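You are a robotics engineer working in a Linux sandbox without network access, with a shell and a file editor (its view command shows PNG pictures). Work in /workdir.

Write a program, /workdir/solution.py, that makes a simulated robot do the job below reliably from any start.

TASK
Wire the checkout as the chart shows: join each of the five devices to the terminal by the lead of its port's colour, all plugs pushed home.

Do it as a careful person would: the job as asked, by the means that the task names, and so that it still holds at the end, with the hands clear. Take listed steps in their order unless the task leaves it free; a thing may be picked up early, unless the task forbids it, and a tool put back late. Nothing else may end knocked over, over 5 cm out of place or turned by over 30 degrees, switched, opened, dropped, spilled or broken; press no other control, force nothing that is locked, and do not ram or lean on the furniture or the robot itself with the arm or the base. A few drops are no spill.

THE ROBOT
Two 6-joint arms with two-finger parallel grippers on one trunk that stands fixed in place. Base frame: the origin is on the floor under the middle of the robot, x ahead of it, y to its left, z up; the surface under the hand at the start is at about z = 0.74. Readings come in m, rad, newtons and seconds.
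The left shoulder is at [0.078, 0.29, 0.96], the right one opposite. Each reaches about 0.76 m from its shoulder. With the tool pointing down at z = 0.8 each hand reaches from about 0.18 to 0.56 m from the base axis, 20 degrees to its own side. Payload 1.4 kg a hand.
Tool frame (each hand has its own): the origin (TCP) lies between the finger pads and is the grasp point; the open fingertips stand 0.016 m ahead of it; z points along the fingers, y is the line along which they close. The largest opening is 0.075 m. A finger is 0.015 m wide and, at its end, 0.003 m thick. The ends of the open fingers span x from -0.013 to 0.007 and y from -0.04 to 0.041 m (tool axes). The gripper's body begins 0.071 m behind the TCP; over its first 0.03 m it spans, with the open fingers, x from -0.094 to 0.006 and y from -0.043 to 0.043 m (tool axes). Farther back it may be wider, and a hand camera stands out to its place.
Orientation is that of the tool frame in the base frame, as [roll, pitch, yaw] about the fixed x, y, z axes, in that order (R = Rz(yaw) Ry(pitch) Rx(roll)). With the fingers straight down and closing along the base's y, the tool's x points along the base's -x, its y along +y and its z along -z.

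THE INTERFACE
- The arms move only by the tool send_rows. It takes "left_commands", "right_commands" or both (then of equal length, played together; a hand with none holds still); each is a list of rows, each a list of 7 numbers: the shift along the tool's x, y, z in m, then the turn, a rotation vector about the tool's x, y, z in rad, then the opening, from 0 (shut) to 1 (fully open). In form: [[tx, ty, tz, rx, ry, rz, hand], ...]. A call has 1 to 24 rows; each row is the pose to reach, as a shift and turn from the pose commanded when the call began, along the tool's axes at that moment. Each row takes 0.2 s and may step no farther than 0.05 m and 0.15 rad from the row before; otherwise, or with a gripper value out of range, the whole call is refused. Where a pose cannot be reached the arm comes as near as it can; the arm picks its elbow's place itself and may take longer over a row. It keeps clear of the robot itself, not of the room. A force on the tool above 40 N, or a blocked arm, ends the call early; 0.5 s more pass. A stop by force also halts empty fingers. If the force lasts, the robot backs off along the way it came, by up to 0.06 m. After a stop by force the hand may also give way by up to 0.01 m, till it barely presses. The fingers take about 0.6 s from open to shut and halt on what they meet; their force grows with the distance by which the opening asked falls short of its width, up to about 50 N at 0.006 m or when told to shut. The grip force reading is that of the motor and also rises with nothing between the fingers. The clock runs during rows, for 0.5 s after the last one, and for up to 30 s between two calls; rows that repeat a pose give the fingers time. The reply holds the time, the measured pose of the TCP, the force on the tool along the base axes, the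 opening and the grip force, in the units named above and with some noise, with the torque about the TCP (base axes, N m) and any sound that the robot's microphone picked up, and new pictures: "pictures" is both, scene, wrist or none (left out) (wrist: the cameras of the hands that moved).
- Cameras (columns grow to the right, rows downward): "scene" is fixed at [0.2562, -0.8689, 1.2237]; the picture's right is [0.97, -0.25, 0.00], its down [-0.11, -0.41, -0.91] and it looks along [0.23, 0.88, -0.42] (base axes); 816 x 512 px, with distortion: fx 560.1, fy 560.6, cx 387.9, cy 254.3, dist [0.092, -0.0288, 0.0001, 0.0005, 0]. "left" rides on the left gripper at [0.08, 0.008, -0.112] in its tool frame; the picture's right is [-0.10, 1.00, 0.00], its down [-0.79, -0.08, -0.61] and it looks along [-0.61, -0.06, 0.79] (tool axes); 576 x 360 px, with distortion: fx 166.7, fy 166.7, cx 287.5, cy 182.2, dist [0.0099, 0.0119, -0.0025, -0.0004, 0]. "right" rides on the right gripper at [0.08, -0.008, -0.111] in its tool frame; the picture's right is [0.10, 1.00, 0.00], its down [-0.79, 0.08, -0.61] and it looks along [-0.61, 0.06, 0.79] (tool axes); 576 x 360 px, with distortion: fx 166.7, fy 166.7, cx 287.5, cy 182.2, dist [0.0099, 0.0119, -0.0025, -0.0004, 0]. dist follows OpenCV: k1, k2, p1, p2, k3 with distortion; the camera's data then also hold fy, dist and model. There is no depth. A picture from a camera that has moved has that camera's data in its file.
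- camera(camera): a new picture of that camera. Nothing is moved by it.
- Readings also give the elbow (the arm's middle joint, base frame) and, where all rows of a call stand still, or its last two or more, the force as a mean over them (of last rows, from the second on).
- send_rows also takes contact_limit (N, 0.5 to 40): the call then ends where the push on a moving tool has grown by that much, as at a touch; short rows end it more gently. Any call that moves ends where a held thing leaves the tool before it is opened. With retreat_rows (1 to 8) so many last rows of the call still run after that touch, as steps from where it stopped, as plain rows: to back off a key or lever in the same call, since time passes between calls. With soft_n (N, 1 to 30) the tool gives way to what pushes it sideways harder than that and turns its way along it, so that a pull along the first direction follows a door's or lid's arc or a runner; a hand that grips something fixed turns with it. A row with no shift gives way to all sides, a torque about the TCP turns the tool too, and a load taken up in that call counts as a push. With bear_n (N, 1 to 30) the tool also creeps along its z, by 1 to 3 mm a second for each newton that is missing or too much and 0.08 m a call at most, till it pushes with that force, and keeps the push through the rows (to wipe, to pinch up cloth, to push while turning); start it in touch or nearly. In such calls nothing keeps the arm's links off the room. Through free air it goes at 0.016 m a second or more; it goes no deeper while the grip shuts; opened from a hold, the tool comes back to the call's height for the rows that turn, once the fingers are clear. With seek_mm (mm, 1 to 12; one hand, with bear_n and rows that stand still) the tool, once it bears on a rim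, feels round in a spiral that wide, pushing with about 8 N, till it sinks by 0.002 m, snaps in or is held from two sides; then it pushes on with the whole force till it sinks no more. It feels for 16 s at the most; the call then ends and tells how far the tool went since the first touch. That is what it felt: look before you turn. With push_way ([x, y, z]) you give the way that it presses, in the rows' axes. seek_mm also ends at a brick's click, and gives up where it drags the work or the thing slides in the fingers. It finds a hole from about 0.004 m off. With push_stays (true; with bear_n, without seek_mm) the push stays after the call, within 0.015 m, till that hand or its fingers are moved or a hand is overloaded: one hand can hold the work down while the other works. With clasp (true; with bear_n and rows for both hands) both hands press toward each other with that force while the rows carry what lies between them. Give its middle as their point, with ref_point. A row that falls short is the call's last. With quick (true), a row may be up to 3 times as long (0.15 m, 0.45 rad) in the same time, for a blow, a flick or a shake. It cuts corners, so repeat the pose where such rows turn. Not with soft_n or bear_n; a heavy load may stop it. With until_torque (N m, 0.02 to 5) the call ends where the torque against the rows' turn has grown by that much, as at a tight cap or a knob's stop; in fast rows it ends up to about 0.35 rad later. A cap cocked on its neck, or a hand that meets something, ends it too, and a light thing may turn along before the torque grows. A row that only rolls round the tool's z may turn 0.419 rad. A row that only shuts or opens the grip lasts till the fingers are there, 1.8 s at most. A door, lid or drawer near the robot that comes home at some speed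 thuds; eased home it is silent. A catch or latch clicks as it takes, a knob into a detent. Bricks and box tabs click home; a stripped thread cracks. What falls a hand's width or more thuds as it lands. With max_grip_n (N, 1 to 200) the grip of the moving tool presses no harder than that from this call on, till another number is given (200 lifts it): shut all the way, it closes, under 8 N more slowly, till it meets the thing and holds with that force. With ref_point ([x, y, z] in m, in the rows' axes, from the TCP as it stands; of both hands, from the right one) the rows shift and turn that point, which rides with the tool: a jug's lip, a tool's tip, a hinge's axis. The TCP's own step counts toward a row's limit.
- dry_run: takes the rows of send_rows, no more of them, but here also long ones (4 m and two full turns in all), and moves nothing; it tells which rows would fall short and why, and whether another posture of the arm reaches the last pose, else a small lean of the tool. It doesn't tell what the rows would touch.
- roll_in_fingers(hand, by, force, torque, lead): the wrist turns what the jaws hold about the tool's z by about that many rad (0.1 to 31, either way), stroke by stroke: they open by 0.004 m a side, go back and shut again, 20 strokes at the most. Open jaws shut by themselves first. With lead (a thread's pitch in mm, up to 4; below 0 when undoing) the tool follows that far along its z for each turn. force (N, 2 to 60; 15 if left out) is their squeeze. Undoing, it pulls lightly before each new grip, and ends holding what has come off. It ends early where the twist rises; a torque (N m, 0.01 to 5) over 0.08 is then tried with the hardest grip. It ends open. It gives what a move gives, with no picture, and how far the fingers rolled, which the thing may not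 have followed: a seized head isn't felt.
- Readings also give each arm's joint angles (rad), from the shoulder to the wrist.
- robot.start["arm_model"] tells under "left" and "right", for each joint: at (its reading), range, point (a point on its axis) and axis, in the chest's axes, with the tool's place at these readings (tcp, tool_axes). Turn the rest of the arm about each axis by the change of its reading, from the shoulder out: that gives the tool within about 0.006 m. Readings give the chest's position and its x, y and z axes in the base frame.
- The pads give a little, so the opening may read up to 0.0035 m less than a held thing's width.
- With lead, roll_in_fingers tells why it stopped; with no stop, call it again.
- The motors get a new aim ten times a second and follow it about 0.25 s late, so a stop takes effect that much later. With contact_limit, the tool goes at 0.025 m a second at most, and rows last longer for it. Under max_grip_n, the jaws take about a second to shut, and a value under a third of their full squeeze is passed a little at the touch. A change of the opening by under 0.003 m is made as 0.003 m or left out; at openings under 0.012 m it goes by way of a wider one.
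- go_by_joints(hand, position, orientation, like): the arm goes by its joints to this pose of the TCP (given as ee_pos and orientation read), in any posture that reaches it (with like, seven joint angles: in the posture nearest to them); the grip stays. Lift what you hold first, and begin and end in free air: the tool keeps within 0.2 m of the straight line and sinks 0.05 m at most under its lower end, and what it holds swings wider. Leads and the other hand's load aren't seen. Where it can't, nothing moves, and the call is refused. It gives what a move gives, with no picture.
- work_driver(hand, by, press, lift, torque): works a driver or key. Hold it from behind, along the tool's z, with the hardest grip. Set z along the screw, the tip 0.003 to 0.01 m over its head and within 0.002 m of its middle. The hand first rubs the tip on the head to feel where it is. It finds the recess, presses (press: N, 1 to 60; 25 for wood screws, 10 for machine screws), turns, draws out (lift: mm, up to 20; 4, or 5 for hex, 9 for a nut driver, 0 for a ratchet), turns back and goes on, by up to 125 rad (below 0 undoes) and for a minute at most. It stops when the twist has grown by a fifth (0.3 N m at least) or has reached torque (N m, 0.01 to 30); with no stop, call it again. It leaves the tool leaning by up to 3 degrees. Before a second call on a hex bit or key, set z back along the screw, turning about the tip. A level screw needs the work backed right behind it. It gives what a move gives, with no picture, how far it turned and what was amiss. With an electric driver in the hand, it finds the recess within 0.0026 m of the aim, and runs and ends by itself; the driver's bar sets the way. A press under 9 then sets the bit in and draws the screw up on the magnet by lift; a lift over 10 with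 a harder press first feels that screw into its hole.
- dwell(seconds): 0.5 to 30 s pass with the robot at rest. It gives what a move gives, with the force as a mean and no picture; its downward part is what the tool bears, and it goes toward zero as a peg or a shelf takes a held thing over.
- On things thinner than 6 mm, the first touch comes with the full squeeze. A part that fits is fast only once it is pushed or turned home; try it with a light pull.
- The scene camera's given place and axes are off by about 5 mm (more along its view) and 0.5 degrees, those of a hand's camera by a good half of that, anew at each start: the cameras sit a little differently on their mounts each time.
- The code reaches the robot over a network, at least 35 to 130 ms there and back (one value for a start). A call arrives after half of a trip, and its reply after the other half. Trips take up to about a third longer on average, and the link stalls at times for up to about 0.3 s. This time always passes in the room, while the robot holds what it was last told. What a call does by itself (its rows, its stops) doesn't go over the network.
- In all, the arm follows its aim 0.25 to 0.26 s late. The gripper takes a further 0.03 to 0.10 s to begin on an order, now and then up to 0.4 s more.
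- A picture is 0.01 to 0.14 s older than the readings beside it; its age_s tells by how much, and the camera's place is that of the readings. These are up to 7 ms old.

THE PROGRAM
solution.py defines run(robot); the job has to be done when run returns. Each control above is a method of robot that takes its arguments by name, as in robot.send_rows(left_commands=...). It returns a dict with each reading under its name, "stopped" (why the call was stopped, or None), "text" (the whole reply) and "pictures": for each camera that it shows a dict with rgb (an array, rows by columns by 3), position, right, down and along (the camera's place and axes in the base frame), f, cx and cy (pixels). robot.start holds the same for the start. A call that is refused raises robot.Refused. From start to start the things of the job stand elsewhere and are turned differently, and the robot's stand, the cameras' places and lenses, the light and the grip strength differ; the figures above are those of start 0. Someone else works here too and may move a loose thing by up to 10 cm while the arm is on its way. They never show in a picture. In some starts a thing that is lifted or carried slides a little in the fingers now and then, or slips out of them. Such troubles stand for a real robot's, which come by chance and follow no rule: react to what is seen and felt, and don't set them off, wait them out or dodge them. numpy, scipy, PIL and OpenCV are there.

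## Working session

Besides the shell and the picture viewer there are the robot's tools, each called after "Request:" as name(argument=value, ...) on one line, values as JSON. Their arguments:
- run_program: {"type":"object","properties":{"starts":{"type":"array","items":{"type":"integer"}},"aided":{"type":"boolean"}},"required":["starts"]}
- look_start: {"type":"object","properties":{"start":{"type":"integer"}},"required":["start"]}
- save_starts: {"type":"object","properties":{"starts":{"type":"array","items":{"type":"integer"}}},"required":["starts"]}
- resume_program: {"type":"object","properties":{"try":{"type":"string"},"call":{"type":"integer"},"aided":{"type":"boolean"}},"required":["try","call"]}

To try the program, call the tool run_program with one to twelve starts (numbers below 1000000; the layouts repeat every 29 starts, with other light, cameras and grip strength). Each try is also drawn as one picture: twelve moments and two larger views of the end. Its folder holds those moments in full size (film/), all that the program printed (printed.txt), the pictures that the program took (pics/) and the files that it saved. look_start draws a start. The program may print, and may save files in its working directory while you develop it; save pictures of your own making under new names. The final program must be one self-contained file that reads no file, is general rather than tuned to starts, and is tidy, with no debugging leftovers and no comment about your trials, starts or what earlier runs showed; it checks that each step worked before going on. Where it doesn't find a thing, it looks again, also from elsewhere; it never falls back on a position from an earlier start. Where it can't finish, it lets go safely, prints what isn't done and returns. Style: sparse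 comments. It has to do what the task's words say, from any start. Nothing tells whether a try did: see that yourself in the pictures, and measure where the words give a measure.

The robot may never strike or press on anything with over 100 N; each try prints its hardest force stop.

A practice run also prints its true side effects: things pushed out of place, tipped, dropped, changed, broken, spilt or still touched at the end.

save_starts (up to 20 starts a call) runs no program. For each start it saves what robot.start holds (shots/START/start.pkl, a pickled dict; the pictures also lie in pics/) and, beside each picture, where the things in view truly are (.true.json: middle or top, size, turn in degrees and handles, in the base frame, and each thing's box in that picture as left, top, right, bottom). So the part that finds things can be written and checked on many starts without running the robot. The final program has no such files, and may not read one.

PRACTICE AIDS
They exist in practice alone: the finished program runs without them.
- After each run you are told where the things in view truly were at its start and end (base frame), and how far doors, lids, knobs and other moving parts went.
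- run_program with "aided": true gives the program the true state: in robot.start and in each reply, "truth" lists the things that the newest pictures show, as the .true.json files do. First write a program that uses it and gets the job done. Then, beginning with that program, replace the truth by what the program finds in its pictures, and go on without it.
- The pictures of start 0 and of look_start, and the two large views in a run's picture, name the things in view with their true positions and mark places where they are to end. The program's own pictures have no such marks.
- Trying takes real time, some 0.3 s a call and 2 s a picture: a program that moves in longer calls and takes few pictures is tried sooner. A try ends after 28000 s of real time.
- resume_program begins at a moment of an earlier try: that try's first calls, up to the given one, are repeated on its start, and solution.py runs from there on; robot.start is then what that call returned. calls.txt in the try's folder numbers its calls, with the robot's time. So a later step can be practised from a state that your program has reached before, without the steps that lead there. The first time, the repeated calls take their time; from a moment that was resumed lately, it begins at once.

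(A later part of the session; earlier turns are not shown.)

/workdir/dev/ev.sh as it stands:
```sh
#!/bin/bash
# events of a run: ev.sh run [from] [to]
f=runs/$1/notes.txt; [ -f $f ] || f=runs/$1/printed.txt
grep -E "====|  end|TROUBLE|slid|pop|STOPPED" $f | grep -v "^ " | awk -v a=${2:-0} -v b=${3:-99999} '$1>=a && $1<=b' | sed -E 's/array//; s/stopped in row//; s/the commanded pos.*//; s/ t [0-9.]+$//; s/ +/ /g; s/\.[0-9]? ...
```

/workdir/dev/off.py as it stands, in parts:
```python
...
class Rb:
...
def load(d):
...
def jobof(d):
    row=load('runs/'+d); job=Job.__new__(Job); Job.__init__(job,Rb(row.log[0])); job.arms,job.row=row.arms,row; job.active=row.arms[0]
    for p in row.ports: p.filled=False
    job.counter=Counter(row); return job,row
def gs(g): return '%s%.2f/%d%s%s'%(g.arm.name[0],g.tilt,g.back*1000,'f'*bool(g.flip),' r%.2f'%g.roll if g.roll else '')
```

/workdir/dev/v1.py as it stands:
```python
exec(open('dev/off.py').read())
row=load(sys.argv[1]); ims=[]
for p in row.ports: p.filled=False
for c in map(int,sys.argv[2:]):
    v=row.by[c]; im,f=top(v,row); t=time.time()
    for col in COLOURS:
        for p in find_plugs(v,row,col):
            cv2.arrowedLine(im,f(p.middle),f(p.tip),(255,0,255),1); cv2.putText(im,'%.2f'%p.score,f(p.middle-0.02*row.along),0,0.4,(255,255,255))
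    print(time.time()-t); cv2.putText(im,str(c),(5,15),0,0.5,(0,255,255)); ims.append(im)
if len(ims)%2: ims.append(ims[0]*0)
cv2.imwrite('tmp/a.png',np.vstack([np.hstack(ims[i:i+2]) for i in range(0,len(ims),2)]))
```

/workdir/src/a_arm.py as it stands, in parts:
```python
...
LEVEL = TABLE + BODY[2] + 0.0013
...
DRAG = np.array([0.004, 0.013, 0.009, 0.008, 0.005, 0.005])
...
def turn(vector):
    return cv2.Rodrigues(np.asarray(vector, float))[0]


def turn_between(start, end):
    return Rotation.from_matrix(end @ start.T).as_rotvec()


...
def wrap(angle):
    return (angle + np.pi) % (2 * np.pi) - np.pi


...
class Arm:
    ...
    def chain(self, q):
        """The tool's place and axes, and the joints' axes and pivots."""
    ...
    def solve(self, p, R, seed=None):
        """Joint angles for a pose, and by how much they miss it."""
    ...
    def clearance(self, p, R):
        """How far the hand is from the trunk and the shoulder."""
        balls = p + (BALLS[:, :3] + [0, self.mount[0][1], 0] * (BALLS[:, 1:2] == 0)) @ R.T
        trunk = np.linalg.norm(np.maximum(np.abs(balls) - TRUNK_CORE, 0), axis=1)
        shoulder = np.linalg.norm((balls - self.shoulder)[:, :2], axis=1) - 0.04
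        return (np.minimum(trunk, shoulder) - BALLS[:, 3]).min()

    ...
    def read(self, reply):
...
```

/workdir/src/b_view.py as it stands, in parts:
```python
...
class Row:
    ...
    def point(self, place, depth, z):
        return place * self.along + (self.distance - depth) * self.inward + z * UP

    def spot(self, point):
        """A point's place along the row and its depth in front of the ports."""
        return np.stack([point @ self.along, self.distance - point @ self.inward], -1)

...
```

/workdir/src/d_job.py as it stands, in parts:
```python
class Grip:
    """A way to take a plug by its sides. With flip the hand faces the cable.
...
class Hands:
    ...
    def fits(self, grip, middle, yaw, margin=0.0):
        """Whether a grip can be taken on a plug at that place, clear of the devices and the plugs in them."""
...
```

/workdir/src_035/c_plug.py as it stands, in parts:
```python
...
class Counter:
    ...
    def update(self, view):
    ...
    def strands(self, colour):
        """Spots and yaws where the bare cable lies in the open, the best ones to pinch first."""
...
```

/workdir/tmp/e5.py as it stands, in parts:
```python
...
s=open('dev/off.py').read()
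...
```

```bash
cd /workdir; dev/ev.sh 037_start7 | uniq | head -70; echo; dev/ev.sh 037_start24 | uniq | head -60
```

```text
39 shift red [-125 49] 4 left 0 -> (([-118, 144 ]), 0)
65 TROUBLE the yellow plug cannot be moved
65 TROUBLE the yellow lead is out of reach
65 TROUBLE the yellow plug cannot be moved
65 TROUBLE the yellow lead is out of reach
65 TROUBLE the yellow plug cannot be moved
65 TROUBLE the yellow lead is out of reach
65 TROUBLE the yellow plug cannot be moved
65 TROUBLE the yellow lead is out of reach
65 TROUBLE the yellow plug cannot be moved
65 TROUBLE the yellow lead is out of reach
65 TROUBLE the yellow plug cannot be moved
65 TROUBLE the yellow lead is out of reach
65 shift blue [32 59] -5 left 0 -> (([153, 96 ]), 57)
92 shift blue [112 82] 11 left 0 -> (([153, 96 ]), 57)
121 shift blue [134 82] 45 left 0 -> (([153, 96 ]), 57)
149 shift blue [108 85] 11 left 0 -> (([153, 96 ]), 57)
187 shift blue [133 75] 43 left 0 -> (([153, 96 ]), 57)
214 shift blue [128 89] 32 left 0 -> (([185, 80 ]), -57)
239 wire red [-30 93] -34 left 0 -> 99.3
271 end [8 0 0] [-0 0 0] [330 461 774] -45 90
276 wire red [-9 131] -72 left 0 -> 27.7
291 slid true 0 moved [2 0 -1] [0 -0 -0] tip [2 0 -1] score 0.77 from tcp [12 0 -11] pitch -0.2
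291 slid true 0 moved [1 0 -2] [0 -9 -0] tip [1 -0 1] score 0.77 from tcp [9 0 -14] pitch 8.7
308 end [9 0 0] [-0 -0 0] [380 411 774] -44 91
311 shift white [-184 48] 8 left 0 -> (([-246, 96 ]), 0)
334 shift green [203 96] -25 left 0 -> (([-70, 96 ]), 0)
379 wire green [-63 104] 15 left 0 -> -189.3
413 end [9 -0 0] [-0 0 -0] [533 257 774] -45 90
418 shift green [-48 130] 60 left 0 -> (([-54, 128 ]), 0)
452 shift green [-48 120] 62 left 0 -> (([-86, 128 ]), 0)
481 shift green [-66 124] 62 left 0 -> (([-86, 160 ]), 0)
507 shift green [-72 148] 79 left 0 f -> (([-262, 224 ]), 0)
535 shift green [-167 156] 44 right 0 -> (([-166, 160 ]), 0)
565 wire green [-160 158] 13 left 0 -> -83.2
579 slid true -3 moved [3 0 -2] [0 0 -0] tip [3 0 -2] score 0.80 from tcp [18 1 -15] pitch -0.5
579 slid true -3 moved [1 0 -1] [0 2 -0] tip [1 0 -2] score 0.82 from tcp [16 1 -14] pitch -3.0
597 end [14 0 -0] [-0 -0 0] [456 334 775] -45 87
600 wire blue [130 49] -49 left 0 -> -11.5
624 slid true 0 moved [-9 0 -1] [0 -0 0] tip [-9 0 -1] score 0.71 from tcp [0 0 -14] pitch 0.2
624 slid true 0 moved [-12 0 -0] [0 1 1] tip [-12 1 -1] score 0.79 from tcp [-1 0 -13] pitch -1.0
624 taken slid
643 STOPPED 11 (left hand): the arm was blocked (hand on something 
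644 end [13 0 -1] [-1 0 0] [402 383 775] -46 88
665 STOPPED 11 (left hand): the arm was blocked (hand on something 
666 end [11 0 -0] [-1 1 0] [401 382 776] -46 85
686 STOPPED 10 (left hand): the force on the tool passed its limit 
687 end [10 0 0] [-1 0 0] [401 381 777] -45 82
708 STOPPED 11 (left hand): the arm was blocked (hand on something 
709 end [11 1 -0] [-1 0 0] [401 382 776] -46 85
722 TROUBLE the blue plug did not go in
725 wire blue [-37 148] 0 left 0.23 -> 198.1
744 TROUBLE the fingers did not get round the blue plug
748 wire blue [-37 147] 0 left 0.23 -> 198.1
791 end [12 -0 2] [0 -0 0] [259 535 774] -45 90
796 shift blue [154 41] -28 left 0.22 -> (([121, 80 ]), 57)
807 TROUBLE the fingers did not get round the blue plug

32 STOPPED short row 12 (row 12: the arm would meet the robot's body; short by 0.016 m and 0.017 rad)
44 shift red [-131 88] 13 left 0 -> (([-214, 176 ]), 0)
45 STOPPED short row 2 (row 2: the arm would meet the robot's body; short by 0.017 m and 0.017 rad)
45 TROUBLE the left arm was stopped: a pose was out of reach
46 STOPPED short row 1 (row 1: the arm would meet the robot's body; short by 0.03 m and 0.035 rad)
47 STOPPED short row 1 (row 1: the arm would meet the robot's body; short by 0.031 m and 0.052 rad)
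48 STOPPED short row 1 (row 1: the arm would meet the robot's body; short by 0.033 m and 0.035 rad)
49 STOPPED short row 1 (row 1: the arm would meet the robot's body; short by 0.033 m and 0.035 rad)
50 STOPPED short row 1 (row 1: the arm would meet the robot's body; short by 0.033 m and 0.035 rad)
50 wire white [-293 36] 16 left 0 r -> -364.3
51 STOPPED short row 1 (row 1: the arm would meet the robot's body; short by 0.032 m and 0.035 rad)
51 TROUBLE the left arm was stopped: a pose was out of reach
52 STOPPED short row 1 (row 1: the arm would meet the robot's body; short by 0.02 m and 0.087 rad)
66 shift red [-130 88] 12 left 0 -> (([-166, 160 ]), 0)
91 wire white [-294 35] 15 left 0 r -> -365.9
106 slid true 1 moved [-4 0 6] [0 -0 -0] tip [-4 0 6] score 0.80 from tcp [5 0 -9] pitch 0.7
106 slid true 1 moved [-0 0 4] [0 -3 -1] tip [-0 -0 6] score 0.88 from tcp [8 0 -11] pitch 4.2
106 taken slid
123 end [13 1 1] [-9 -8 -0] [612 111 774] -46 90
128 wire white [-250 75] 27 left 0 -> -131.2
142 slid true 1 moved [6 0 6 ] [0 0 -0] tip [6 0 6 ] score 0.75 from tcp [13 -0 -9] pitch 0.7
142 slid true 1 moved [3 0 6 ] [0 -4 -0] tip [3 -0 8] score 0.86 from tcp [10 0 -10] pitch 5.2
142 taken slid
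159 end [18 -0 0] [-0 2 -0] [448 275 775] -45 88
162 wire yellow [-325 133] -30 left 0 -> -59.5
184 slid true 1 moved [2 0 3] [-0 -0 -0] tip [2 0 3] score 0.46 from tcp [-9 0 -21] pitch 0.2
184 slid true 1 moved [7 0 0] [-0 -6 -1] tip [6 -0 3] score 0.49 from tcp [-7 0 -23] pitch 6.5
184 taken slid
194 TROUBLE the yellow plug is askew in the fingers
196 wire yellow [-167 181] -66 left 0 -> -284.7
212 slid true 2 moved [2 0 2] [0 -0 -0] tip [2 0 2] score 0.93 from tcp [7 0 -12 ] pitch 0.7
212 slid true 2 moved [4 -0 2] [0 -1 -1 ] tip [4 -0 2] score 0.94 from tcp [8 0 -13] pitch 2.5
212 taken slid
230 end [10 -0 0] [0 2 -0] [554 165 774] -45 89
235 wire yellow [-171 69] 23 left 0 -> -59.5
260 TROUBLE the left arm fell short
262 wire yellow [-211 125 ] 28 left 0 -> -59.6
277 STOPPED 17 (left hand): the force on the tool passed its limit 
288 TROUBLE the left arm was stopped: 17 (left hand): the force on the tool passed its limit at 40 N (the read
291 shift yellow [-210 132] 34 right 0 -> (([-214, 144 ]), 0)
320 shift yellow [-205 150] 87 left 0 f -> (([-294, 192 ]), 0)
352 shift yellow [-262 142] 46 right 0 -> (([-198, 112 ]), 0)
381 wire yellow [-194 113] 22 left 0 -> -59.8
414 end [10 -0 -0 ] [-0 0 0 ] [395 325 774] -45 90
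417 shift red [-157 155] -43 left 0 -> (([-150, 192 ]), 0)
445 shift green [331 37] 6 left 0 l -> (([-22, 144 ]), 29)
459 STOPPED short row 9 (row 9: the arm would meet the robot's body; short by 0.011 m and 0.017 rad)
460 STOPPED short row 2 (row 2: the arm would meet the robot's body; short by 0.01 m and 0.017 rad)
463 TROUBLE the left arm was stopped: a pose was out of reach
466 TROUBLE the green plug cannot be moved
466 TROUBLE the green lead is out of reach
466 TROUBLE the green plug cannot be moved
466 TROUBLE the green lead is out of reach
466 TROUBLE the green plug cannot be moved
466 TROUBLE the green lead is out of reach
466 TROUBLE the green plug cannot be moved
466 TROUBLE the green lead is out of reach
466 TROUBLE the green plug cannot be moved
```

```bash
cd /workdir; cat > dev/u8.py <<'E'
exec(open('dev/off.py').read())
job,row=jobof(sys.argv[1]); arm=job.arms[0]
L={r['call']:r for r in row.log[1:]}
for c in map(int,sys.argv[2:]):
    r=L[c]; arm.read(L[c-1]); p0,R0=arm.chain(arm.q)[:2]; arm.read(r); p,R=arm.chain(arm.q)[:2]
    rows=np.array(r['args']['left_commands']); w=rows[-1]; pt,Rt=p0+R0@w[:3],R0@turn(w[3:6])
    f=lambda p,R:'%s z%.3f tilt %.2f yaw %.2f clear %.0f'%(row.spot(p),p[2],np.arcsin(np.linalg.norm(R[:2,2])),wrap(np.arctan2(-R[0,1],R[1,1])-row.yaw),1000*arm.clearance(p,R))
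    print(c,len(rows),'from',f(p0,R0),'\n    at',f(p,R),arm.q.round(2),'\n    to~',f(pt,Rt),arm.solve(pt,Rt,arm.q)[0].round(2), r['text'].partition('can: ')[2][:150].split('\n')[0])
E
python3 dev/u8.py 037_start24 32 44 45 46 52 53 459 460;  grep -E "^(44[5-9]|45[0-9]|46[0-3]) " runs/037_start24/notes.txt | cut -c1-260
```

```text
32 16 from [-0.2863  0.1045] z0.881 tilt 0.59 yaw -0.29 clear 213 
    at [0.0861 0.126 ] z0.893 tilt 0.17 yaw -0.12 clear -0 [-0.35 -0.36  2.45  0.89  1.62  0.33] 
    to~ [0.2329 0.1409] z0.892 tilt 0.02 yaw -0.04 clear 14 [-1.16 -0.25  2.4   1.01  1.58 -0.39] row 12 (row 12: the arm would meet the robot's body; short by 0.016 m and 0.017 rad)
44 1 from [0.2642 0.1314] z0.893 tilt 0.24 yaw -0.04 clear 21 
    at [0.2643 0.1318] z0.892 tilt 0.24 yaw -0.04 clear 21 [-1.43 -0.38  2.46  0.88  1.41 -0.64] 
    to~ [0.2642 0.1314] z0.893 tilt 0.24 yaw -0.04 clear 21 [-1.43 -0.38  2.46  0.88  1.41 -0.64] 
45 13 from [0.2643 0.1318] z0.892 tilt 0.24 yaw -0.04 clear 21 
    at [0.216  0.1277] z0.891 tilt 0.28 yaw -0.02 clear -2 [-1.18 -0.52  2.55  0.86  1.45 -0.37] 
    to~ [-0.1305  0.1015] z0.889 tilt 0.61 yaw 0.19 clear 155 [0.41 0.28 1.89 0.91 2.18 1.37] row 2 (row 2: the arm would meet the robot's body; short by 0.017 m and 0.017 rad)
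46 9 from [0.216  0.1277] z0.891 tilt 0.28 yaw -0.02 clear -2 
    at [0.2148 0.1283] z0.890 tilt 0.28 yaw -0.02 clear -4 [-1.17 -0.53  2.56  0.86  1.45 -0.37] 
    to~ [-0.0694  0.1025] z0.890 tilt 0.02 yaw -0.05 clear 149 [0.03 0.25 1.9  1.   1.58 0.79] row 1 (row 1: the arm would meet the robot's body; short by 0.03 m and 0.035 rad)
52 3 from [0.2145 0.1286] z0.890 tilt 0.28 yaw -0.02 clear -5 
    at [0.2106 0.1289] z0.888 tilt 0.26 yaw -0.02 clear -7 [-1.13 -0.51  2.56  0.86  1.47 -0.33] 
    to~ [0.1587 0.0798] z0.890 tilt 0.02 yaw -0.05 clear 36 [-0.77 -0.04  2.24  0.97  1.58 -0.01] row 1 (row 1: the arm would meet the robot's body; short by 0.02 m and 0.087 rad)
53 3 from [0.2106 0.1289] z0.888 tilt 0.26 yaw -0.02 clear -7 
    at [0.2374 0.0858] z0.892 tilt 0.01 yaw -0.04 clear 29 [-1.11 -0.04  2.22  0.97  1.57 -0.34] 
    to~ [0.2373 0.0874] z0.890 tilt 0.02 yaw -0.05 clear 26 [-1.1  -0.03  2.22  0.97  1.58 -0.34] 
459 24 from [0.326  0.0394] z0.764 tilt 0.41 yaw 0.06 clear 26 
    at [0.2915 0.1124] z0.812 tilt 0.40 yaw 0.24 clear 21 [-1.24 -0.15  2.73  0.23  1.8  -0.27] 
    to~ [0.1396 0.0668] z0.815 tilt 0.44 yaw 0.46 clear 12 [-0.48  0.14  2.41  0.63  2.    0.75] row 9 (row 9: the arm would meet the robot's body; short by 0.011 m and 0.017 rad)
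460 24 from [0.2915 0.1124] z0.812 tilt 0.40 yaw 0.24 clear 21 
    at [0.2887 0.1139] z0.813 tilt 0.41 yaw 0.25 clear 18 [-1.21 -0.16  2.73  0.24  1.83 -0.24] 
    to~ [0.0468 0.1581] z0.817 tilt 0.45 yaw 0.46 clear 13 [0.1  0.13 2.43 0.86 1.93 1.36] row 2 (row 2: the arm would meet the robot's body; short by 0.01 m and 0.017 rad)
445 look left 7 [ 0.1 -0.1 -0.5  0.   1.2  0.3]
445 plugs r:(-60 177 -27),(-150 194 0) b:(13 59 -4),(120 51 -4) g:(223 25 8),(332 38 6) y: w:
445 ==== shift green [331.5  37.6] 6 left 0.3 l -> (array([-22.2, 144. ]), 29) t 581.5
448 look left 2 [ 0.1  0.3  1.4  1.2  0.3 -1.5]
450 look left 2 [ 0.1  0.5  1.7  1.3  0.4 -1.7]
450 low [0.0984 0.5882 0.7491] 52.5 0.87
458 look left 2 [-0.2  0.9  1.8  0.8  3.9 -2.4]
458 shut [-0.8  3.2  4.3] 0.0172 lift 0.0
458 hold true 1 moved [ 1.9 -1.6  0. ] [ 0.  -0.  -0.3] tip [ 1.9 -1.7  0. ] score 0.53 from tcp [  4.6   3.3 -15. ] pitch 0.0
458 route [[333.0, 49.0, 815.0], [313.0, 88.0, 815.0], [293.0, 127.0, 815.0], [273.0, 86.0, 815.0], [242.0, 72.0, 815.0], [188.0, 52.0, 815.0], [134.0, 72.0, 815.0], [80.0, 112.0, 815.0], [27.0, 172.0, 815.0], [-27.0, 192.0, 815.0]]
459   STOPPED short row 9 (row 9: the arm would meet the robot's body; short by 0.011 m and 0.017 rad)
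459 trouble <run_path>.Trouble: the left arm was stopped: a pose was out of reach
459 route [[296.0, 112.0, 815.0], [268.0, 87.0, 815.0], [241.0, 81.0, 815.0], [194.0, 52.0, 815.0], [139.0, 52.0, 815.0], [84.0, 112.0, 815.0], [28.0, 172.0, 815.0], [-27.0, 192.0, 815.0]]
460   STOPPED short row 2 (row 2: the arm would meet the robot's body; short by 0.01 m and 0.017 rad)
463 TROUBLE the left arm was stopped: a pose was out of reach
```

```bash
cd /workdir; cat > dev/u9.py <<'E'
exec(open('dev/off.py').read())
def show(job,s,d,yaw):
    row=job.row; c=row.point(s,d,LEVEL); yaw=row.yaw+np.radians(yaw)
    G=[Grip(a,tilt,back,flip,lean) for a in job.arms for flip in (0,np.pi) for lean in (0,0.3,-0.3,0.45,-0.45) for tilt,back in ((0.6,0),(0.3,0),(0.1,0.008),(0,0),(-0.15,0))]
    print(s,d,' '.join(gs(g)+'L%.2f'%g.lean for g in G if job.fits(g,c,yaw))[:260])
job,row=jobof('037_start24')
for x in ((0.3,0.11,30),(0.223,0.04,46),(0.221,0.0285,6),(0.119,0.053,-4)): show(job,*x)
job,row=jobof('037_start7')
for x in ((-0.356,0.038,32),(-0.445,-0.024,36),(0.154,0.041,-28),(-0.048,0.13,60)): show(job,*x)
for c,v in row.by.items():
    if 25<c<66: job.counter.update(v); print(c,v.arm.name,row.spot(v.eye),(job.counter.owner=='yellow').sum(),end='; ')
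print([(s.round(3),round(y-row.yaw,2)) for s,y in job.counter.strands('yellow')[:40:2]])
E
python3 dev/u9.py; python3 dev/v1.py runs/037_start7 $(grep "plugs" runs/037_start7/notes.txt | head -6 | cut -d' ' -f1 | tail -2)
```

```text
0.3 0.11 l0.00/0L0.30 l-0.15/0L0.45
0.223 0.04 
0.221 0.0285 
0.119 0.053 
-0.356 0.038 l0.60/0L-0.45 l0.30/0L-0.45 l0.10/8L-0.45 l0.10/8fL-0.45 l0.00/0fL-0.45 l-0.15/0fL-0.45
-0.445 -0.024 
0.154 0.041 l0.10/8L0.30 l0.60/0L-0.30 l0.10/8L0.45 l0.60/0L-0.45
-0.048 0.13 l0.30/0L0.00 l0.10/8L0.00 l0.00/0L0.00 l-0.15/0L0.00 l0.30/0L0.30 l0.10/8L0.30 l0.00/0L0.30 l-0.15/0L0.30 l0.10/8L-0.30 l0.00/0L-0.30 l-0.15/0L-0.30 l0.30/0L0.45 l0.10/8L0.45 l0.00/0L0.45 l-0.15/0L0.45 l0.10/8L-0.45 l0.00/0L-0.45 l-0.15/0L-0.45 l0.60/0fL0.00 l
28 left [0.1004 0.2123] 0; 31 left [0.2546 0.2246] 0; 33 left [0.092  0.2205] 0; 35 left [-0.0712  0.2207] 41; 37 left [-0.2286  0.2205] 125; 39 left [-0.2696  0.2071] 253; 42 left [-0.1342  0.1882] 253; 44 left [-0.1273  0.1899] 253; 51 left [-0.1234  0.191 ] 253; 65 left [-0.123   0.2292] 253; [(array([-0.412,  0.091]), np.float64(-0.95)), (array([-0.471,  0.05 ]), np.float64(-1.26)), (array([-0.568,  0.148]), np.float64(-2.81)), (array([-0.537,  0.062]), np.float64(-3.03))]
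0.45327329635620117
0.48343682289123535
```

View /workdir/tmp/a.png

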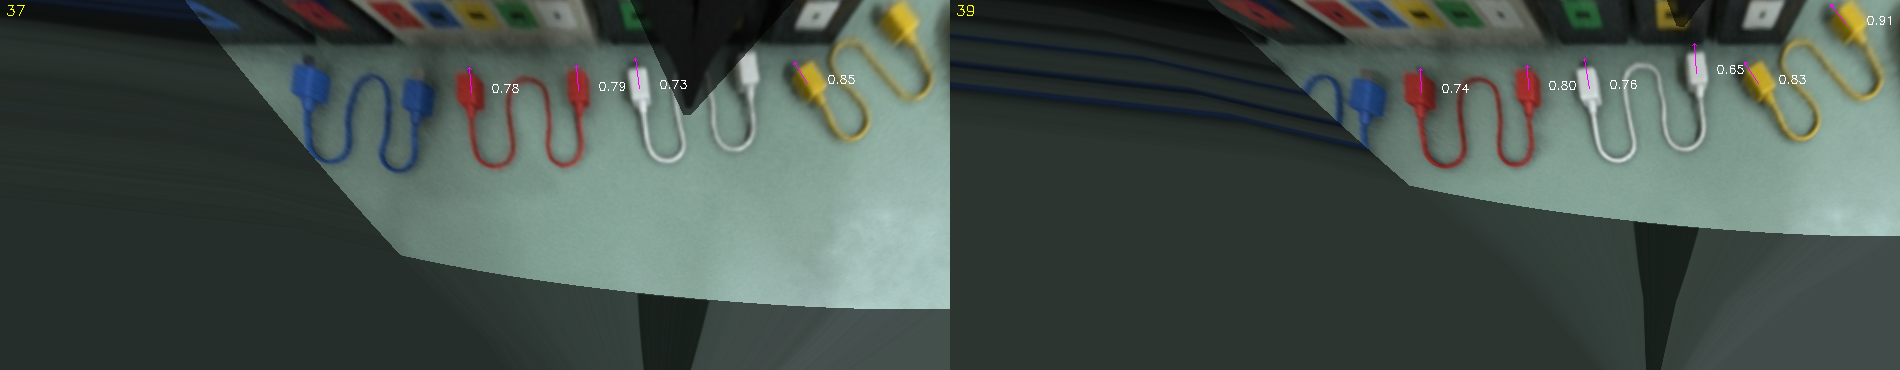

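```bash
cd /workdir; cat dev/sh.py; grep -E "^(16[0-9]|17[0-9]|18[0-9]|19[0-9]|23[0-9]|24[0-9]|25[0-9]|26[0-9]|27[0-9]) (look|route|hold|plugs|shut)" runs/037_start24/notes.txt | grep -v look | cut -c1-230; grep -E "^(16[0-9]|17[0-9]|18[0-9]|19[0-9]|23[0-9]|24[0-9]|25[0-9]|26[0-9]|27[0-9]) look" runs/037_start24/notes.txt | cut -d' ' -f1 | tr '\n' ' '
```

```text
# show views by call: sh.py run calls...
exec(open('dev/off.py').read())
row=load('runs/'+sys.argv[1]); ims=[]
for c in map(int,sys.argv[2:]):
    c=min(row.by,key=lambda k:abs(k-c)); v=row.by[c]; im=np.clip(v.rgb[...,::-1]*1.1,0,255).astype(np.uint8).copy()
    cv2.putText(im,str(c),(5,15),0,0.5,(0,255,255)); ims.append(im)
if len(ims)%2: ims.append(ims[0]*0)
cv2.imwrite('tmp/a.png',np.vstack([np.hstack(ims[i:i+2]) for i in range(0,len(ims),2)]))
174 shut [7.4 2.9 3.3] 0.0172 lift 0.0
174 hold true 0 moved [-0.  -0.1  0. ] [ 0.  -0.   0.4] tip [-0.   0.1  0. ] score 0.33 from tcp [  1.2  -0.2 -13.5] pitch 0.0
181 shut [18.1  3.4 11.5] 0.0168 lift 0.003
181 hold true 1 moved [-2.8 -0.1 -0. ] [-0.  -0.  -0.1] tip [-2.8 -0.2 -0. ] score 0.23 from tcp [-12.1   0.2 -24.7] pitch 0.0
181 route [[-331.0, 126.0, 825.0], [-312.0, 141.0, 825.0], [-292.0, 157.0, 825.0], [-273.0, 173.0, 825.0], [-230.0, 178.0, 825.0], [-175.0, 178.0, 825.0], [-120.0, 178.0, 825.0], [-66.0, 178.0, 825.0], [-30.0, 141.0, 825.0], [-30.
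184 route [[-27.0, 46.0, 821.0], [-60.0, 76.0, 821.0]]
196 plugs r:(-28 111 1),(-165 144 -34) b:(121 52 -4),(13 59 -4) g:(223 25 8),(332 38 6) y:(-74 79 -16),(-168 182 -66) w:
235 plugs r:(-158 155 -42),(-25 111 -6) b:(14 59 -4),(121 51 -4) g:(224 25 8),(332 38 6) y:(-171 69 23) w:
247 shut [9.2 2.4 6.9] 0.0168 lift 0.0
247 hold true -1 moved [ 0.7  0.3 -0. ] [-0.  -0.  -0.4] tip [0.7 0.1 0. ] score 0.47 from tcp [  4.3   0.  -17. ] pitch 0.0
248 route [[-186.0, 94.0, 817.0], [-144.0, 85.0, 817.0], [-101.0, 75.0, 817.0], [-58.0, 66.0, 817.0]]
250 route [[-103.0, 49.0, 817.0], [-145.0, 86.0, 817.0], [-186.0, 124.0, 817.0]]
262 plugs r:(-158 155 -43),(-26 110 -5) b:(14 59 -3),(121 51 -4) g:(224 25 8),(332 38 6) y:(-211 125 28) w:
275 shut [9.  4.6 5.2] 0.0168 lift 0.003
275 hold true -4 moved [-0.5  0.3 -0. ] [ 0.   0.  -0.5] tip [-0.5  0.1 -0. ] score 0.54 from tcp [  0.9   0.  -18.3] pitch -0.0
276 route [[-225.0, 151.0, 818.0], [-183.0, 131.0, 818.0], [-141.0, 110.0, 818.0], [-100.0, 90.0, 818.0], [-58.0, 69.0, 818.0]]
277 route [[-160.0, 69.0, 818.0], [-187.0, 107.0, 818.0]]
165 167 174 181 184 196 199 235 238 240 247 262 265 267 275 
```

```bash
cd /workdir; python3 dev/sh.py 037_start24 167 174 184 235 247 275; cat dev/c1.py | head -20; python3 dev/c1.py 037_start24 166 182 | cut -c1-170
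```

```text
# calls: c1.py run from to
exec(open('dev/off.py').read())
row=load('runs/'+sys.argv[1])
for r in row.log[1:]:
    if int(sys.argv[2])<=r['call']<=int(sys.argv[3]) and 'args' in r:
        s='left' if 'left_commands' in r['args'] else 'right'
        rows=r['args'][s+'_commands']
        print(r['call'],s[0],len(rows),np.round(rows[-1],3),'|',np.round(r[s+'_ee_pos'],3),np.round(r[s+'_joint angles'],2),np.round(r[s+'_force']),r[s+'_opening'],(r['stopped'] or '')[:50])
166 l 2 [ 0.024 -0.001  0.035  0.025  0.004  0.021  0.427] | [0.494 0.048 0.792] [0.61 0.82 0.   1.49 0.42 2.   0.74] [ 0. -1.  3.] 0.032 
167 l 1 [0.    0.    0.    0.    0.    0.    0.427] | [0.494 0.048 0.792] [0.61 0.82 0.   1.49 0.42 2.   0.74] [-0. -1.  3.] 0.032 
168 l 1 [ 0.007  0.003  0.009 -0.011  0.002 -0.004  0.427] | [0.492 0.051 0.779] [0.61 0.83 0.   1.51 0.4  2.   0.73] [-4.  4.  2.] 0.032 
169 l 1 [ 0.002  0.001  0.006 -0.006 -0.003 -0.009  0.427] | [0.492 0.052 0.773] [0.61 0.85 0.   1.51 0.38 2.   0.73] [-3.  3.  3.] 0.032 
170 l 1 [ 0.002  0.001  0.006 -0.005 -0.005 -0.01   0.427] | [0.492 0.052 0.766] [0.61 0.86 0.   1.51 0.38 2.01 0.74] [-0.  1.  2.] 0.032 
171 l 1 [ 0.001  0.001  0.004 -0.001 -0.008 -0.007  0.427] | [0.493 0.053 0.762] [0.61 0.87 0.   1.52 0.35 2.01 0.74] [1. 0. 2.] 0.032 
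172 l 1 [ 0.001  0.001  0.003 -0.004 -0.     0.001  0.427] | [0.493 0.054 0.759] [0.61 0.87 0.   1.52 0.34 2.01 0.74] [ 0. -1.  2.] 0.032 
173 l 3 [-0.014 -0.002 -0.001  0.01  -0.013  0.008  0.   ] | [0.501 0.056 0.762] [0.6  0.88 0.   1.5  0.34 2.01 0.73] [-4.  3.  1.] 0.0172 
174 l 1 [0. 0. 0. 0. 0. 0. 0.] | [0.501 0.056 0.762] [0.6  0.88 0.   1.5  0.34 2.01 0.73] [-5.  2.  1.] 0.0172 
175 l 3 [-0.008  0.     0.002 -0.001 -0.009  0.001  0.347] | [0.51  0.058 0.767] [0.58 0.89 0.   1.47 0.35 2.01 0.71] [-4.  3.  0.] 0.0261 
176 l 1 [ 0.012  0.    -0.013 -0.009  0.021 -0.004  0.347] | [0.498 0.058 0.761] [0.6  0.88 0.   1.5  0.37 2.02 0.74] [-0.  2. -0.] 0.0261 
177 l 1 [ 0.005 -0.004 -0.004  0.01  -0.002  0.001  0.347] | [0.491 0.052 0.762] [0.61 0.87 0.   1.51 0.37 2.02 0.75] [ 7. -5. -2.] 0.0261 
178 l 3 [-0.008  0.003  0.01  -0.016 -0.005  0.006  0.   ] | [0.5   0.052 0.769] [0.6  0.87 0.   1.48 0.38 2.03 0.74] [-5.  2.  1.] 0.0175 
179 l 7 [ 0.002  0.004  0.005 -0.014  0.018  0.015  0.   ] | [0.502 0.054 0.768] [0.6  0.89 0.   1.46 0.4  2.02 0.73] [-6.  4.  2.] 0.0175 
180 l 3 [-0.014 -0.004 -0.003  0.014 -0.023 -0.008  0.   ] | [0.511 0.057 0.773] [0.59 0.89 0.   1.44 0.4  2.02 0.71] [-5.  2.  0.] 0.0168 
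181 l 1 [0. 0. 0. 0. 0. 0. 0.] | [0.511 0.057 0.773] [0.59 0.89 0.   1.44 0.4  2.02 0.71] [-5.  3.  1.] 0.0168 
182 l 24 [ 0.125  0.204 -0.139 -0.313  0.006 -0.439  0.   ] | [0.288 0.21  0.82 ] [0.63 0.09 0.   2.45 0.54 2.19 1.37] [ 2. -4. -1.] 0.0168 
```

View /workdir/tmp/a.png

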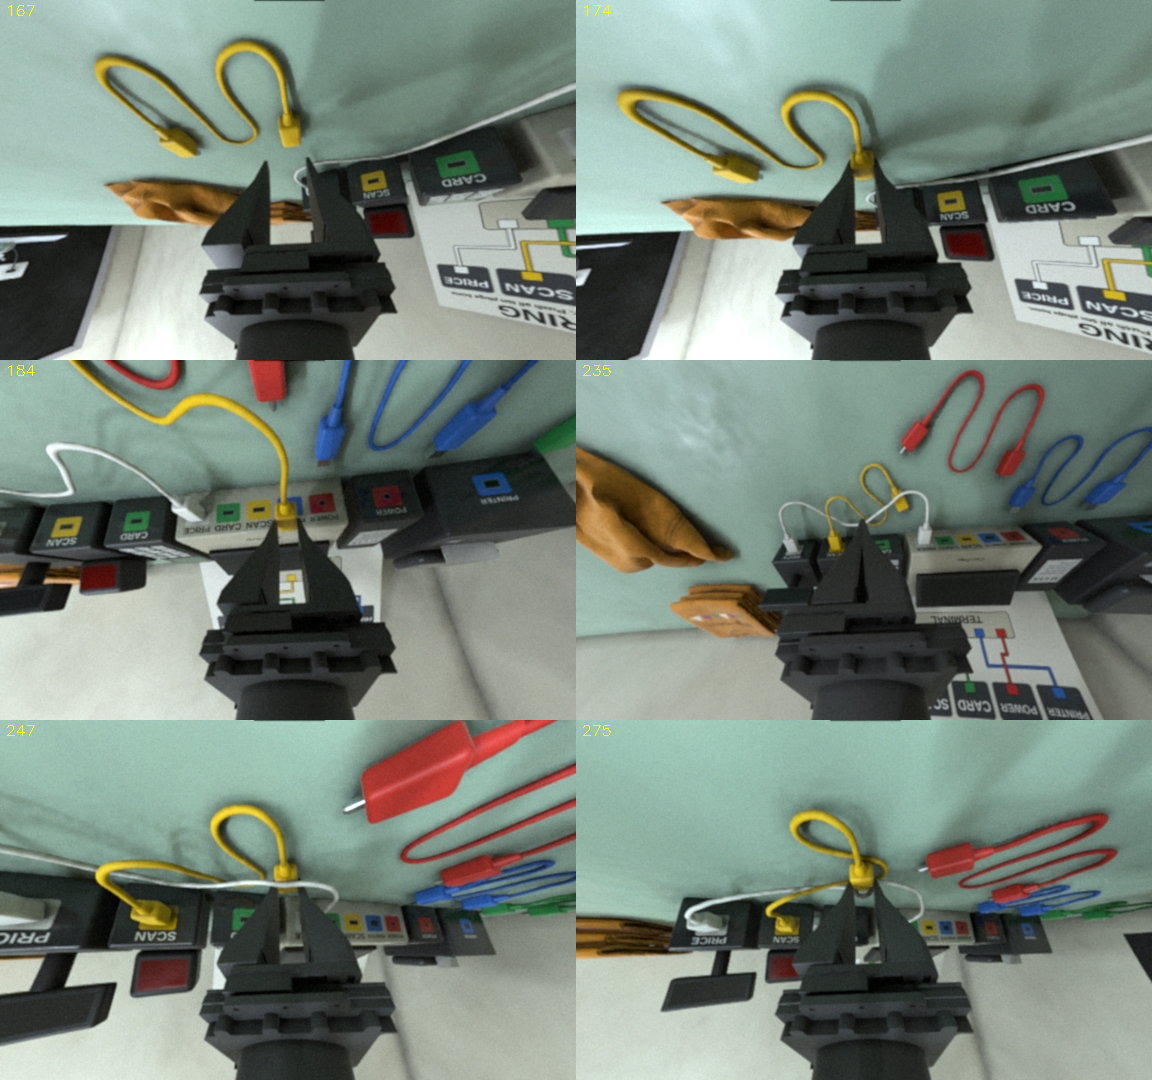

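```bash
cd /workdir; cat > dev/u10.py <<'E'
exec(open('dev/off.py').read())
for d in sorted(glob.glob(sys.argv[1])):
    try: D=pickle.load(open(d+'/log.pkl','rb'))
    except: continue
    L=D['log']; rb=Rb(L[0]); A={n:Arm(rb,n) for n in ('left','right')}; out=[]; fit={n:[] for n in A}
    for r0,r in zip(L[1:],L[2:]):
        s='left' if 'left_commands' in r['args'] else 'right'; rows=r['args'][s+'_commands']
        if len(rows)==3 and rows[0][6]==0 and 'max_grip_n' in r['args'] and r0[s+'_opening']>0.02:
            out.append(np.array(r[s+'_ee_pos'])-r0[s+'_ee_pos'])
    out=np.array(out)*1000
    for v in D['views']:
        if 'command' in v and v['opening']>0.025 or v['opening']<0.005 and 'command' in v:
            T=v['terms']; fit[v['side']].append((v['command']-v['q'],np.diag(T[:,6:12]),np.diag(T[:,12:18])))
    txt=''
    for n in A:
        if len(fit[n])<8: continue
        lag,w,pl=map(np.array,zip(*fit[n])); o=[]
        for j in (1,2,3):
            X=np.c_[w[:,j]/np.abs(w[:,j]).mean(),-pl[:,j]]; c=np.linalg.lstsq(X,lag[:,j],rcond=None)[0]; o.append('%5.1f/%4.1f(%3.1f)'%(*(c*1000),1000*np.median(np.abs(lag[:,j]-X@c))))
        txt+=' '+n[0]+' '+' '.join(o)
    print(d[5:].ljust(12),'drift med %.1f max %.1f'%(np.median(np.linalg.norm(out,axis=1)),np.linalg.norm(out,axis=1).max()),txt)
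E
python3 dev/u10.py 'runs/03[237]_*'
```

```text
032_start0   drift med 0.6 max 1.4  l   8.2/ 7.4(1.9)  -7.6/ 8.0(4.8)  -1.1/ 7.4(3.4) r   4.0/ 8.3(2.9)  -4.6/ 9.2(3.2)   3.6/ 7.6(5.0)
032_start1   drift med 0.8 max 1.7  l   4.0/12.1(2.8)  -7.1/11.0(3.9)   0.5/ 9.6(4.8) r   4.1/ 8.7(4.1)  -5.1/ 8.5(5.1)   1.1/ 7.3(3.0)
032_start10  drift med 0.6 max 1.3  l   3.5/11.8(4.0)  -3.4/ 9.2(4.3)  -4.2/ 4.4(4.7) r   1.9/ 7.7(2.2)  -1.5/ 9.5(4.1)  -1.0/ 7.1(4.1)
032_start12  drift med 0.7 max 1.1  l   4.1/ 9.8(3.9)  -4.0/ 8.6(5.0)   0.3/ 8.8(5.3) r   0.4/13.0(2.4)  -2.7/10.1(3.2)  -1.3/ 5.4(3.7)
032_start14  drift med 0.6 max 1.2  l   3.4/ 9.6(4.1)  -2.2/ 7.2(6.9)  -4.3/ 4.0(4.2) r   3.2/ 8.3(5.1)  -1.4/ 9.5(6.7)  -1.4/ 5.3(5.9)
032_start22  drift med 0.6 max 1.1  l   4.9/10.7(3.3)  -5.9/ 7.3(4.3)  -0.4/ 7.0(3.0) r   3.0/11.8(3.3)  -2.1/ 9.2(4.7)  -1.0/ 8.4(4.7)
032_start25  drift med 0.6 max 1.7  l   3.3/ 7.0(4.8)  -1.1/ 6.8(5.5)  -2.6/ 5.5(4.7) r   4.2/ 7.0(5.5) -12.9/12.0(8.0)   4.6/10.6(12.0)
032_start3   drift med 0.6 max 1.3  l   3.5/10.3(3.1)  -1.5/10.5(4.7)  -2.0/ 8.8(3.6) r   2.7/11.3(3.3)  -3.6/ 8.6(4.4)   1.5/ 7.7(5.6)
032_start4   drift med 0.5 max 1.6  l   4.7/ 8.2(4.9)  -7.2/ 8.3(5.4)   1.5/ 7.1(4.1) r   4.4/ 9.0(4.9)  -6.0/ 9.9(5.6)   0.3/ 8.2(5.3)
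032_start5   drift med 0.6 max 4.1  l   6.7/11.2(4.1) -12.3/11.0(5.8)   2.4/ 4.2(6.4) r   2.7/10.3(5.6)  -1.2/ 8.4(6.0)  -1.0/ 6.5(5.5)
032_start6   drift med 0.5 max 1.2  l   5.1/ 7.1(2.8)  -1.4/ 7.4(4.7)  -2.8/ 5.7(4.1) r   4.0/10.5(2.1)  -5.5/ 8.4(4.0)   1.5/ 7.5(4.1)
033_start2   drift med 0.6 max 1.3  l   3.3/ 9.6(2.7)  -5.6/ 8.8(2.4)  -0.8/ 5.1(2.9) r   4.8/ 7.1(2.4)  -2.5/ 6.9(2.1)  -1.5/ 5.7(3.0)
033_start24  drift med 0.5 max 3.6  l   1.4/11.1(3.1)  -3.5/10.0(3.3)  -1.2/ 4.9(3.9)
033_start7   drift med 0.7 max 6.8  l   3.0/ 9.2(5.7)  -4.9/10.4(5.7)   0.9/ 7.0(5.0)
037_start24  drift med 8.4 max 11.5  l  -6.1/10.9(8.1)  14.7/ 9.8(17.5)  -2.0/ 4.7(7.1) r  10.5/ 3.2(3.6)  10.9/16.1(12.0)   4.5/24.1(8.0)
037_start7   drift med 0.6 max 1.2  l  -0.4/ 8.8(3.8)  -1.7/ 9.4(4.4)   1.3/ 6.4(4.8)
```

```bash
cd /workdir; cat > dev/u11.py <<'E'
exec(open('dev/off.py').read())
job,row=jobof(sys.argv[1]); a=job.arms[0]
for c,v in row.by.items():
    if v.arm is a and int(sys.argv[2])<=c<=int(sys.argv[3]): print(c,np.round((v.command-v.q)*1000),np.round(1000*(a.chain(v.command)[0]-a.chain(v.q)[0])),np.round(v.reply['left_force']))
E
python3 dev/u11.py 037_start24 24 135;  python3 dev/c1.py 037_start24 44 58 | cut -c1-170
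```

```text
26 [ 4.  8.  9. -4.  9. -2.] [-4.  1. -4.] [ 0. -0.  2.]
28 [  3.  19. -18.   9.  -1.   3.] [ 1. -2. -3.] [-4.  3.  0.]
30 [  2.  19. -15.  -5.  -1.  -8.] [ 2. -2. -4.] [-4.  3.  1.]
34 [ 4. 13. -9.  8. -5.  5.] [ 1. -2.  0.] [-3.  1. -1.]
36 [ 3. 12. -8.  9. -5.  6.] [-1. -2. -1.] [-5.  2. -0.]
38 [ 7.  5. 11. -3. -8.  8.] [-4. -3. -4.] [-7.  4. -2.]
44 [-5. 15.  7. -8. -2. -9.] [-1. -1. -4.] [ 0. -2.  1.]
54 [ 4. 10. -5.  5.  5. -5.] [-0.  0. -1.] [-4. -3. -1.]
56 [  2. -12.   9.   9.   5.   1.] [-4. -0.  1.] [-3.  1. -1.]
62 [-12. -38.  29.  25. -19.   1.] [-12.  -3.  -1.] [ 3. -0.  1.]
64 [-12.   5.   5.   4. -11. -18.] [-3. -0. -1.] [-3. -2. -0.]
66 [  6. -10.  21.  -3.  -5.   7.] [-5. -3. -2.] [-4.  2. -0.]
69 [24. -4. 38. -8. -2. 29.] [-12.  -4.  -7.] [-0.  1.  2.]
71 [ 21.  -0.  39. -17.  -7.  11.] [-13.  -3.  -8.] [1. 1. 2.]
78 [14. -3. 23. -1. -2. 14.] [-9. -2. -3.] [-2. -0.  1.]
91 [  5. -13.  28.  -3. -18.  -3.] [-9. -2. -2.] [-5.  1. -2.]
94 [ 12. -33. 105. -48.  -9.  12.] [-12.  -3. -11.] [1. 1. 2.]
96 [ 14. -22.  85. -40.  -8.  20.] [-12.  -4. -11.] [-0.  1.  0.]
104 [  5. -16.  54. -20.  -8.   7.] [-9. -0. -6.] [-7.  3.  1.]
106 [ 16. -23.  25.  -4. -19.   9.] [-7. -9.  3.] [ 4. -2. -1.]
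114 [ 10. -10.  33.  -5. -15.  15.] [-9. -4. -5.] [-4.  1.  1.]
128 [ 12. -55.  73. -14. -24.  15.] [-13.  -5.   6.] [ 7. -4.  1.]
131 [ 16. -19.  63. -29.  -4.  12.] [-10.  -3.  -7.] [-1.  3.  1.]
133 [ 17. -13.  57. -18.  -8.  21.] [-13.  -3.  -8.] [-3.  2.  2.]
44 l 1 [0. 0. 0. 0. 0. 0. 0.] | [0.086 0.472 0.892] [-1.43 -0.38  0.    2.46  0.88  1.41 -0.64] [ 0. -2.  1.] 0.0 
45 l 13 [-0.042 -0.393  0.021 -0.162 -0.367 -0.175  0.427] | [0.123 0.441 0.891] [-1.18 -0.52  0.    2.55  0.86  1.45 -0.37] [-1.  2.  2.] 0.032 
46 l 9 [-0.027 -0.285  0.015 -0.034  0.287  0.036  0.   ] | [0.124 0.44  0.89 ] [-1.17 -0.53  0.    2.56  0.86  1.46 -0.36] [-1.  3.  1.] 0.0 
47 l 7 [-0.068 -0.205  0.023 -0.027  0.294  0.031  0.   ] | [0.124 0.44  0.89 ] [-1.17 -0.53  0.    2.56  0.86  1.46 -0.36] [-1.  3.  2.] 0.0 
48 l 11 [-0.067 -0.364  0.025 -0.032  0.286  0.032  0.   ] | [0.124 0.44  0.89 ] [-1.17 -0.53  0.    2.56  0.86  1.46 -0.36] [-1.  4.  2.] 0.0 
49 l 7 [ 0.037 -0.233 -0.006 -0.032  0.286  0.032  0.   ] | [0.124 0.44  0.89 ] [-1.17 -0.53  0.    2.56  0.86  1.46 -0.36] [-1.  3.  1.] 0.0 
50 l 10 [ 0.038 -0.332 -0.005 -0.033  0.281  0.032  0.   ] | [0.124 0.44  0.89 ] [-1.17 -0.53  0.    2.56  0.86  1.46 -0.36] [-1.  1.  2.] 0.0 
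51 l 18 [-0.076 -0.512  0.025 -0.152 -0.324 -0.213  0.427] | [0.124 0.44  0.89 ] [-1.16 -0.53  0.    2.56  0.86  1.46 -0.36] [-1.  2.  1.] 0.032 
52 l 3 [-0.048 -0.055  0.014 -0.016  0.3    0.034  0.   ] | [0.126 0.437 0.888] [-1.13 -0.51  0.    2.56  0.86  1.47 -0.33] [-3. -2. -0.] 0.0 
53 l 3 [-0.04   0.028  0.008 -0.01   0.278  0.03   0.   ] | [0.137 0.486 0.892] [-1.1  -0.04  0.    2.22  0.97  1.57 -0.34] [-4. -5. -2.] 0.0 
54 l 1 [0. 0. 0. 0. 0. 0. 0.] | [0.137 0.487 0.893] [-1.1  -0.03  0.    2.22  0.97  1.57 -0.34] [-4. -3. -1.] 0.0 
55 l 6 [ 0.045 -0.198  0.004 -0.029 -0.003  0.003  0.   ] | [0.238 0.31  0.886] [-0.19 -0.11  0.    2.32  0.98  1.58  0.57] [-3. -0. -2.] 0.0 
56 l 1 [0. 0. 0. 0. 0. 0. 0.] | [0.238 0.31  0.886] [-0.18 -0.11  0.    2.32  0.98  1.58  0.57] [-3.  1. -1.] 0.0 
57 l 9 [-0.076 -0.039 -0.086  0.137 -0.351  0.787  0.   ] | [0.324 0.335 0.967] [-0.13 -0.14  0.    2.    0.98  1.55 -0.14] [-2. -0. -3.] 0.0 
58 r 17 [ 0.113  0.484  0.055 -0.121  0.07  -0.784  0.   ] | [0.222 0.145 0.892] [1.22 0.89 0.   0.88 1.23 1.68 0.44] [ -3. -12.  -2.] 0.0 
```

```bash
cd /workdir; cat > dev/u12.py <<'E'
exec(open('dev/off.py').read())
for d in sorted(glob.glob(sys.argv[1])):
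    try: D=pickle.load(open(d+'/log.pkl','rb'))
    except: continue
    L=D['log']; rb=Rb(L[0]); A={n:Arm(rb,n) for n in ('left','right')}; o={n:[] for n in A}
    for v in D['views']:
        if 'command' in v and (v['opening']>0.025 or v['opening']<0.005):
            a=A[v['side']]; pl=np.diag(v['terms'][:,12:18]); (p,R),(p2,R2)=a.chain(v['command'])[:2],a.chain(v['q']-pl*DRAG)[:2]
            if p[2]>0.81: o[v['side']].append(np.r_[p-p2,turn_between(R2,R)])
    print(d[5:].ljust(12),*[(n[0],np.round(np.mean(x,0)*1000).astype(int).tolist(),np.round(np.percentile(np.linalg.norm(np.array(x)[:,:3],axis=1),[50,100])*1000).tolist()) for n,x in o.items() if x])
    if '037_start24' in d:
        for c in (53,57,61): print(L[c]['text'][-330:].replace('\n',' | '))
E
python3 dev/u12.py 'runs/03[237]_*' | cut -c1-400
```

```text
032_start0   ('l', [1, -1, 0, -1, 0, 0], [3.0, 9.0]) ('r', [1, 0, 0, 0, -1, 1], [3.0, 7.0])
032_start1   ('l', [1, -1, 0, 0, 0, 1], [3.0, 10.0]) ('r', [1, 0, 0, 0, -1, -2], [3.0, 8.0])
032_start10  ('l', [1, 0, 0, -1, 0, 1], [2.0, 7.0]) ('r', [0, 0, 1, 1, -1, -2], [3.0, 5.0])
032_start12  ('l', [1, 0, 0, -1, -1, -1], [2.0, 10.0]) ('r', [1, 0, 1, 2, -3, 0], [2.0, 5.0])
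032_start14  ('l', [1, -1, 0, -2, -3, 1], [4.0, 11.0]) ('r', [0, 0, 0, 2, 2, -1], [3.0, 9.0])
032_start22  ('l', [1, 0, 0, 0, 0, -1], [2.0, 6.0]) ('r', [1, 0, 0, 0, -2, -1], [2.0, 5.0])
032_start25  ('l', [0, 0, 0, -3, 0, 3], [3.0, 9.0]) ('r', [1, 2, 2, 2, -2, 3], [4.0, 9.0])
032_start3   ('l', [0, 0, 0, -1, -1, 0], [2.0, 10.0]) ('r', [0, 0, 0, 1, 1, 0], [3.0, 7.0])
032_start4   ('l', [2, 0, 1, -2, -3, -1], [4.0, 11.0]) ('r', [1, 0, 0, 1, 0, -1], [3.0, 12.0])
032_start5   ('l', [2, -1, 0, 1, 0, 2], [4.0, 9.0]) ('r', [0, 0, -1, 0, 0, 0], [3.0, 8.0])
032_start6   ('l', [0, -1, -1, 0, 0, -1], [2.0, 12.0]) ('r', [1, 1, 0, 0, -1, 0], [2.0, 5.0])
033_start2   ('l', [1, -1, 1, -1, -2, -1], [2.0, 7.0]) ('r', [1, 1, 0, 4, -1, -1], [2.0, 8.0])
033_start24  ('l', [1, 0, 0, 0, -1, 0], [2.0, 5.0]) ('r', [1, 1, -1, 1, 0, 2], [3.0, 6.0])
033_start7   ('l', [1, 0, 0, 0, -1, -1], [3.0, 15.0]) ('r', [0, 1, -1, -1, 1, 5], [2.0, 4.0])
037_start24  ('l', [-4, -1, -1, -5, 7, 0], [3.0, 13.0]) ('r', [-3, 1, -3, -2, 11, 5], [5.0, 11.0])
 -0.06] | right_opening: 0.0 | right_gripper_force: 37.2 | right_joint angles: [-0.159, -0.12, 0.0, 1.997, 1.011, 1.525, -0.143] | right_elbow: [0.0489, -0.2979, 1.2222] | left joints allow a turn about the tool's z of: [1.745, -2.618] | chest position: [0.0002, 0.0001, 0.9599] | chest axes: [[1.0, 0.0, 0.0], [0.0, 1.0, 0.0], [0.0, 0.0, 1.0]]
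, -0.07] | right_opening: 0.0 | right_gripper_force: 37.3 | right_joint angles: [-0.159, -0.12, 0.0, 1.998, 1.012, 1.524, -0.143] | right_elbow: [0.0482, -0.2981, 1.2222] | left joints allow a turn about the tool's z of: [1.92, -2.269] | chest position: [0.0002, 0.0001, 0.9599] | chest axes: [[1.0, 0.0, 0.0], [0.0, 1.0, 0.0], [0.0, 0.0, 1.0]]
9, -0.1] | right_opening: 0.0 | right_gripper_force: 36.6 | right_joint angles: [-0.161, -0.127, 0.0, 1.981, 1.014, 1.524, -0.14] | right_elbow: [0.047, -0.2978, 1.2221] | left joints allow a turn about the tool's z of: [0.175, -1.047] | chest position: [0.0002, 0.0001, 0.9599] | chest axes: [[1.0, 0.0, 0.0], [0.0, 1.0, 0.0], [0.0, 0.0, 1.0]]
037_start7   ('l', [0, 0, 1, 1, -2, -1], [3.0, 7.0]) ('r', [0, -1, -2, -8, 7, 2], [3.0, 4.0])
```

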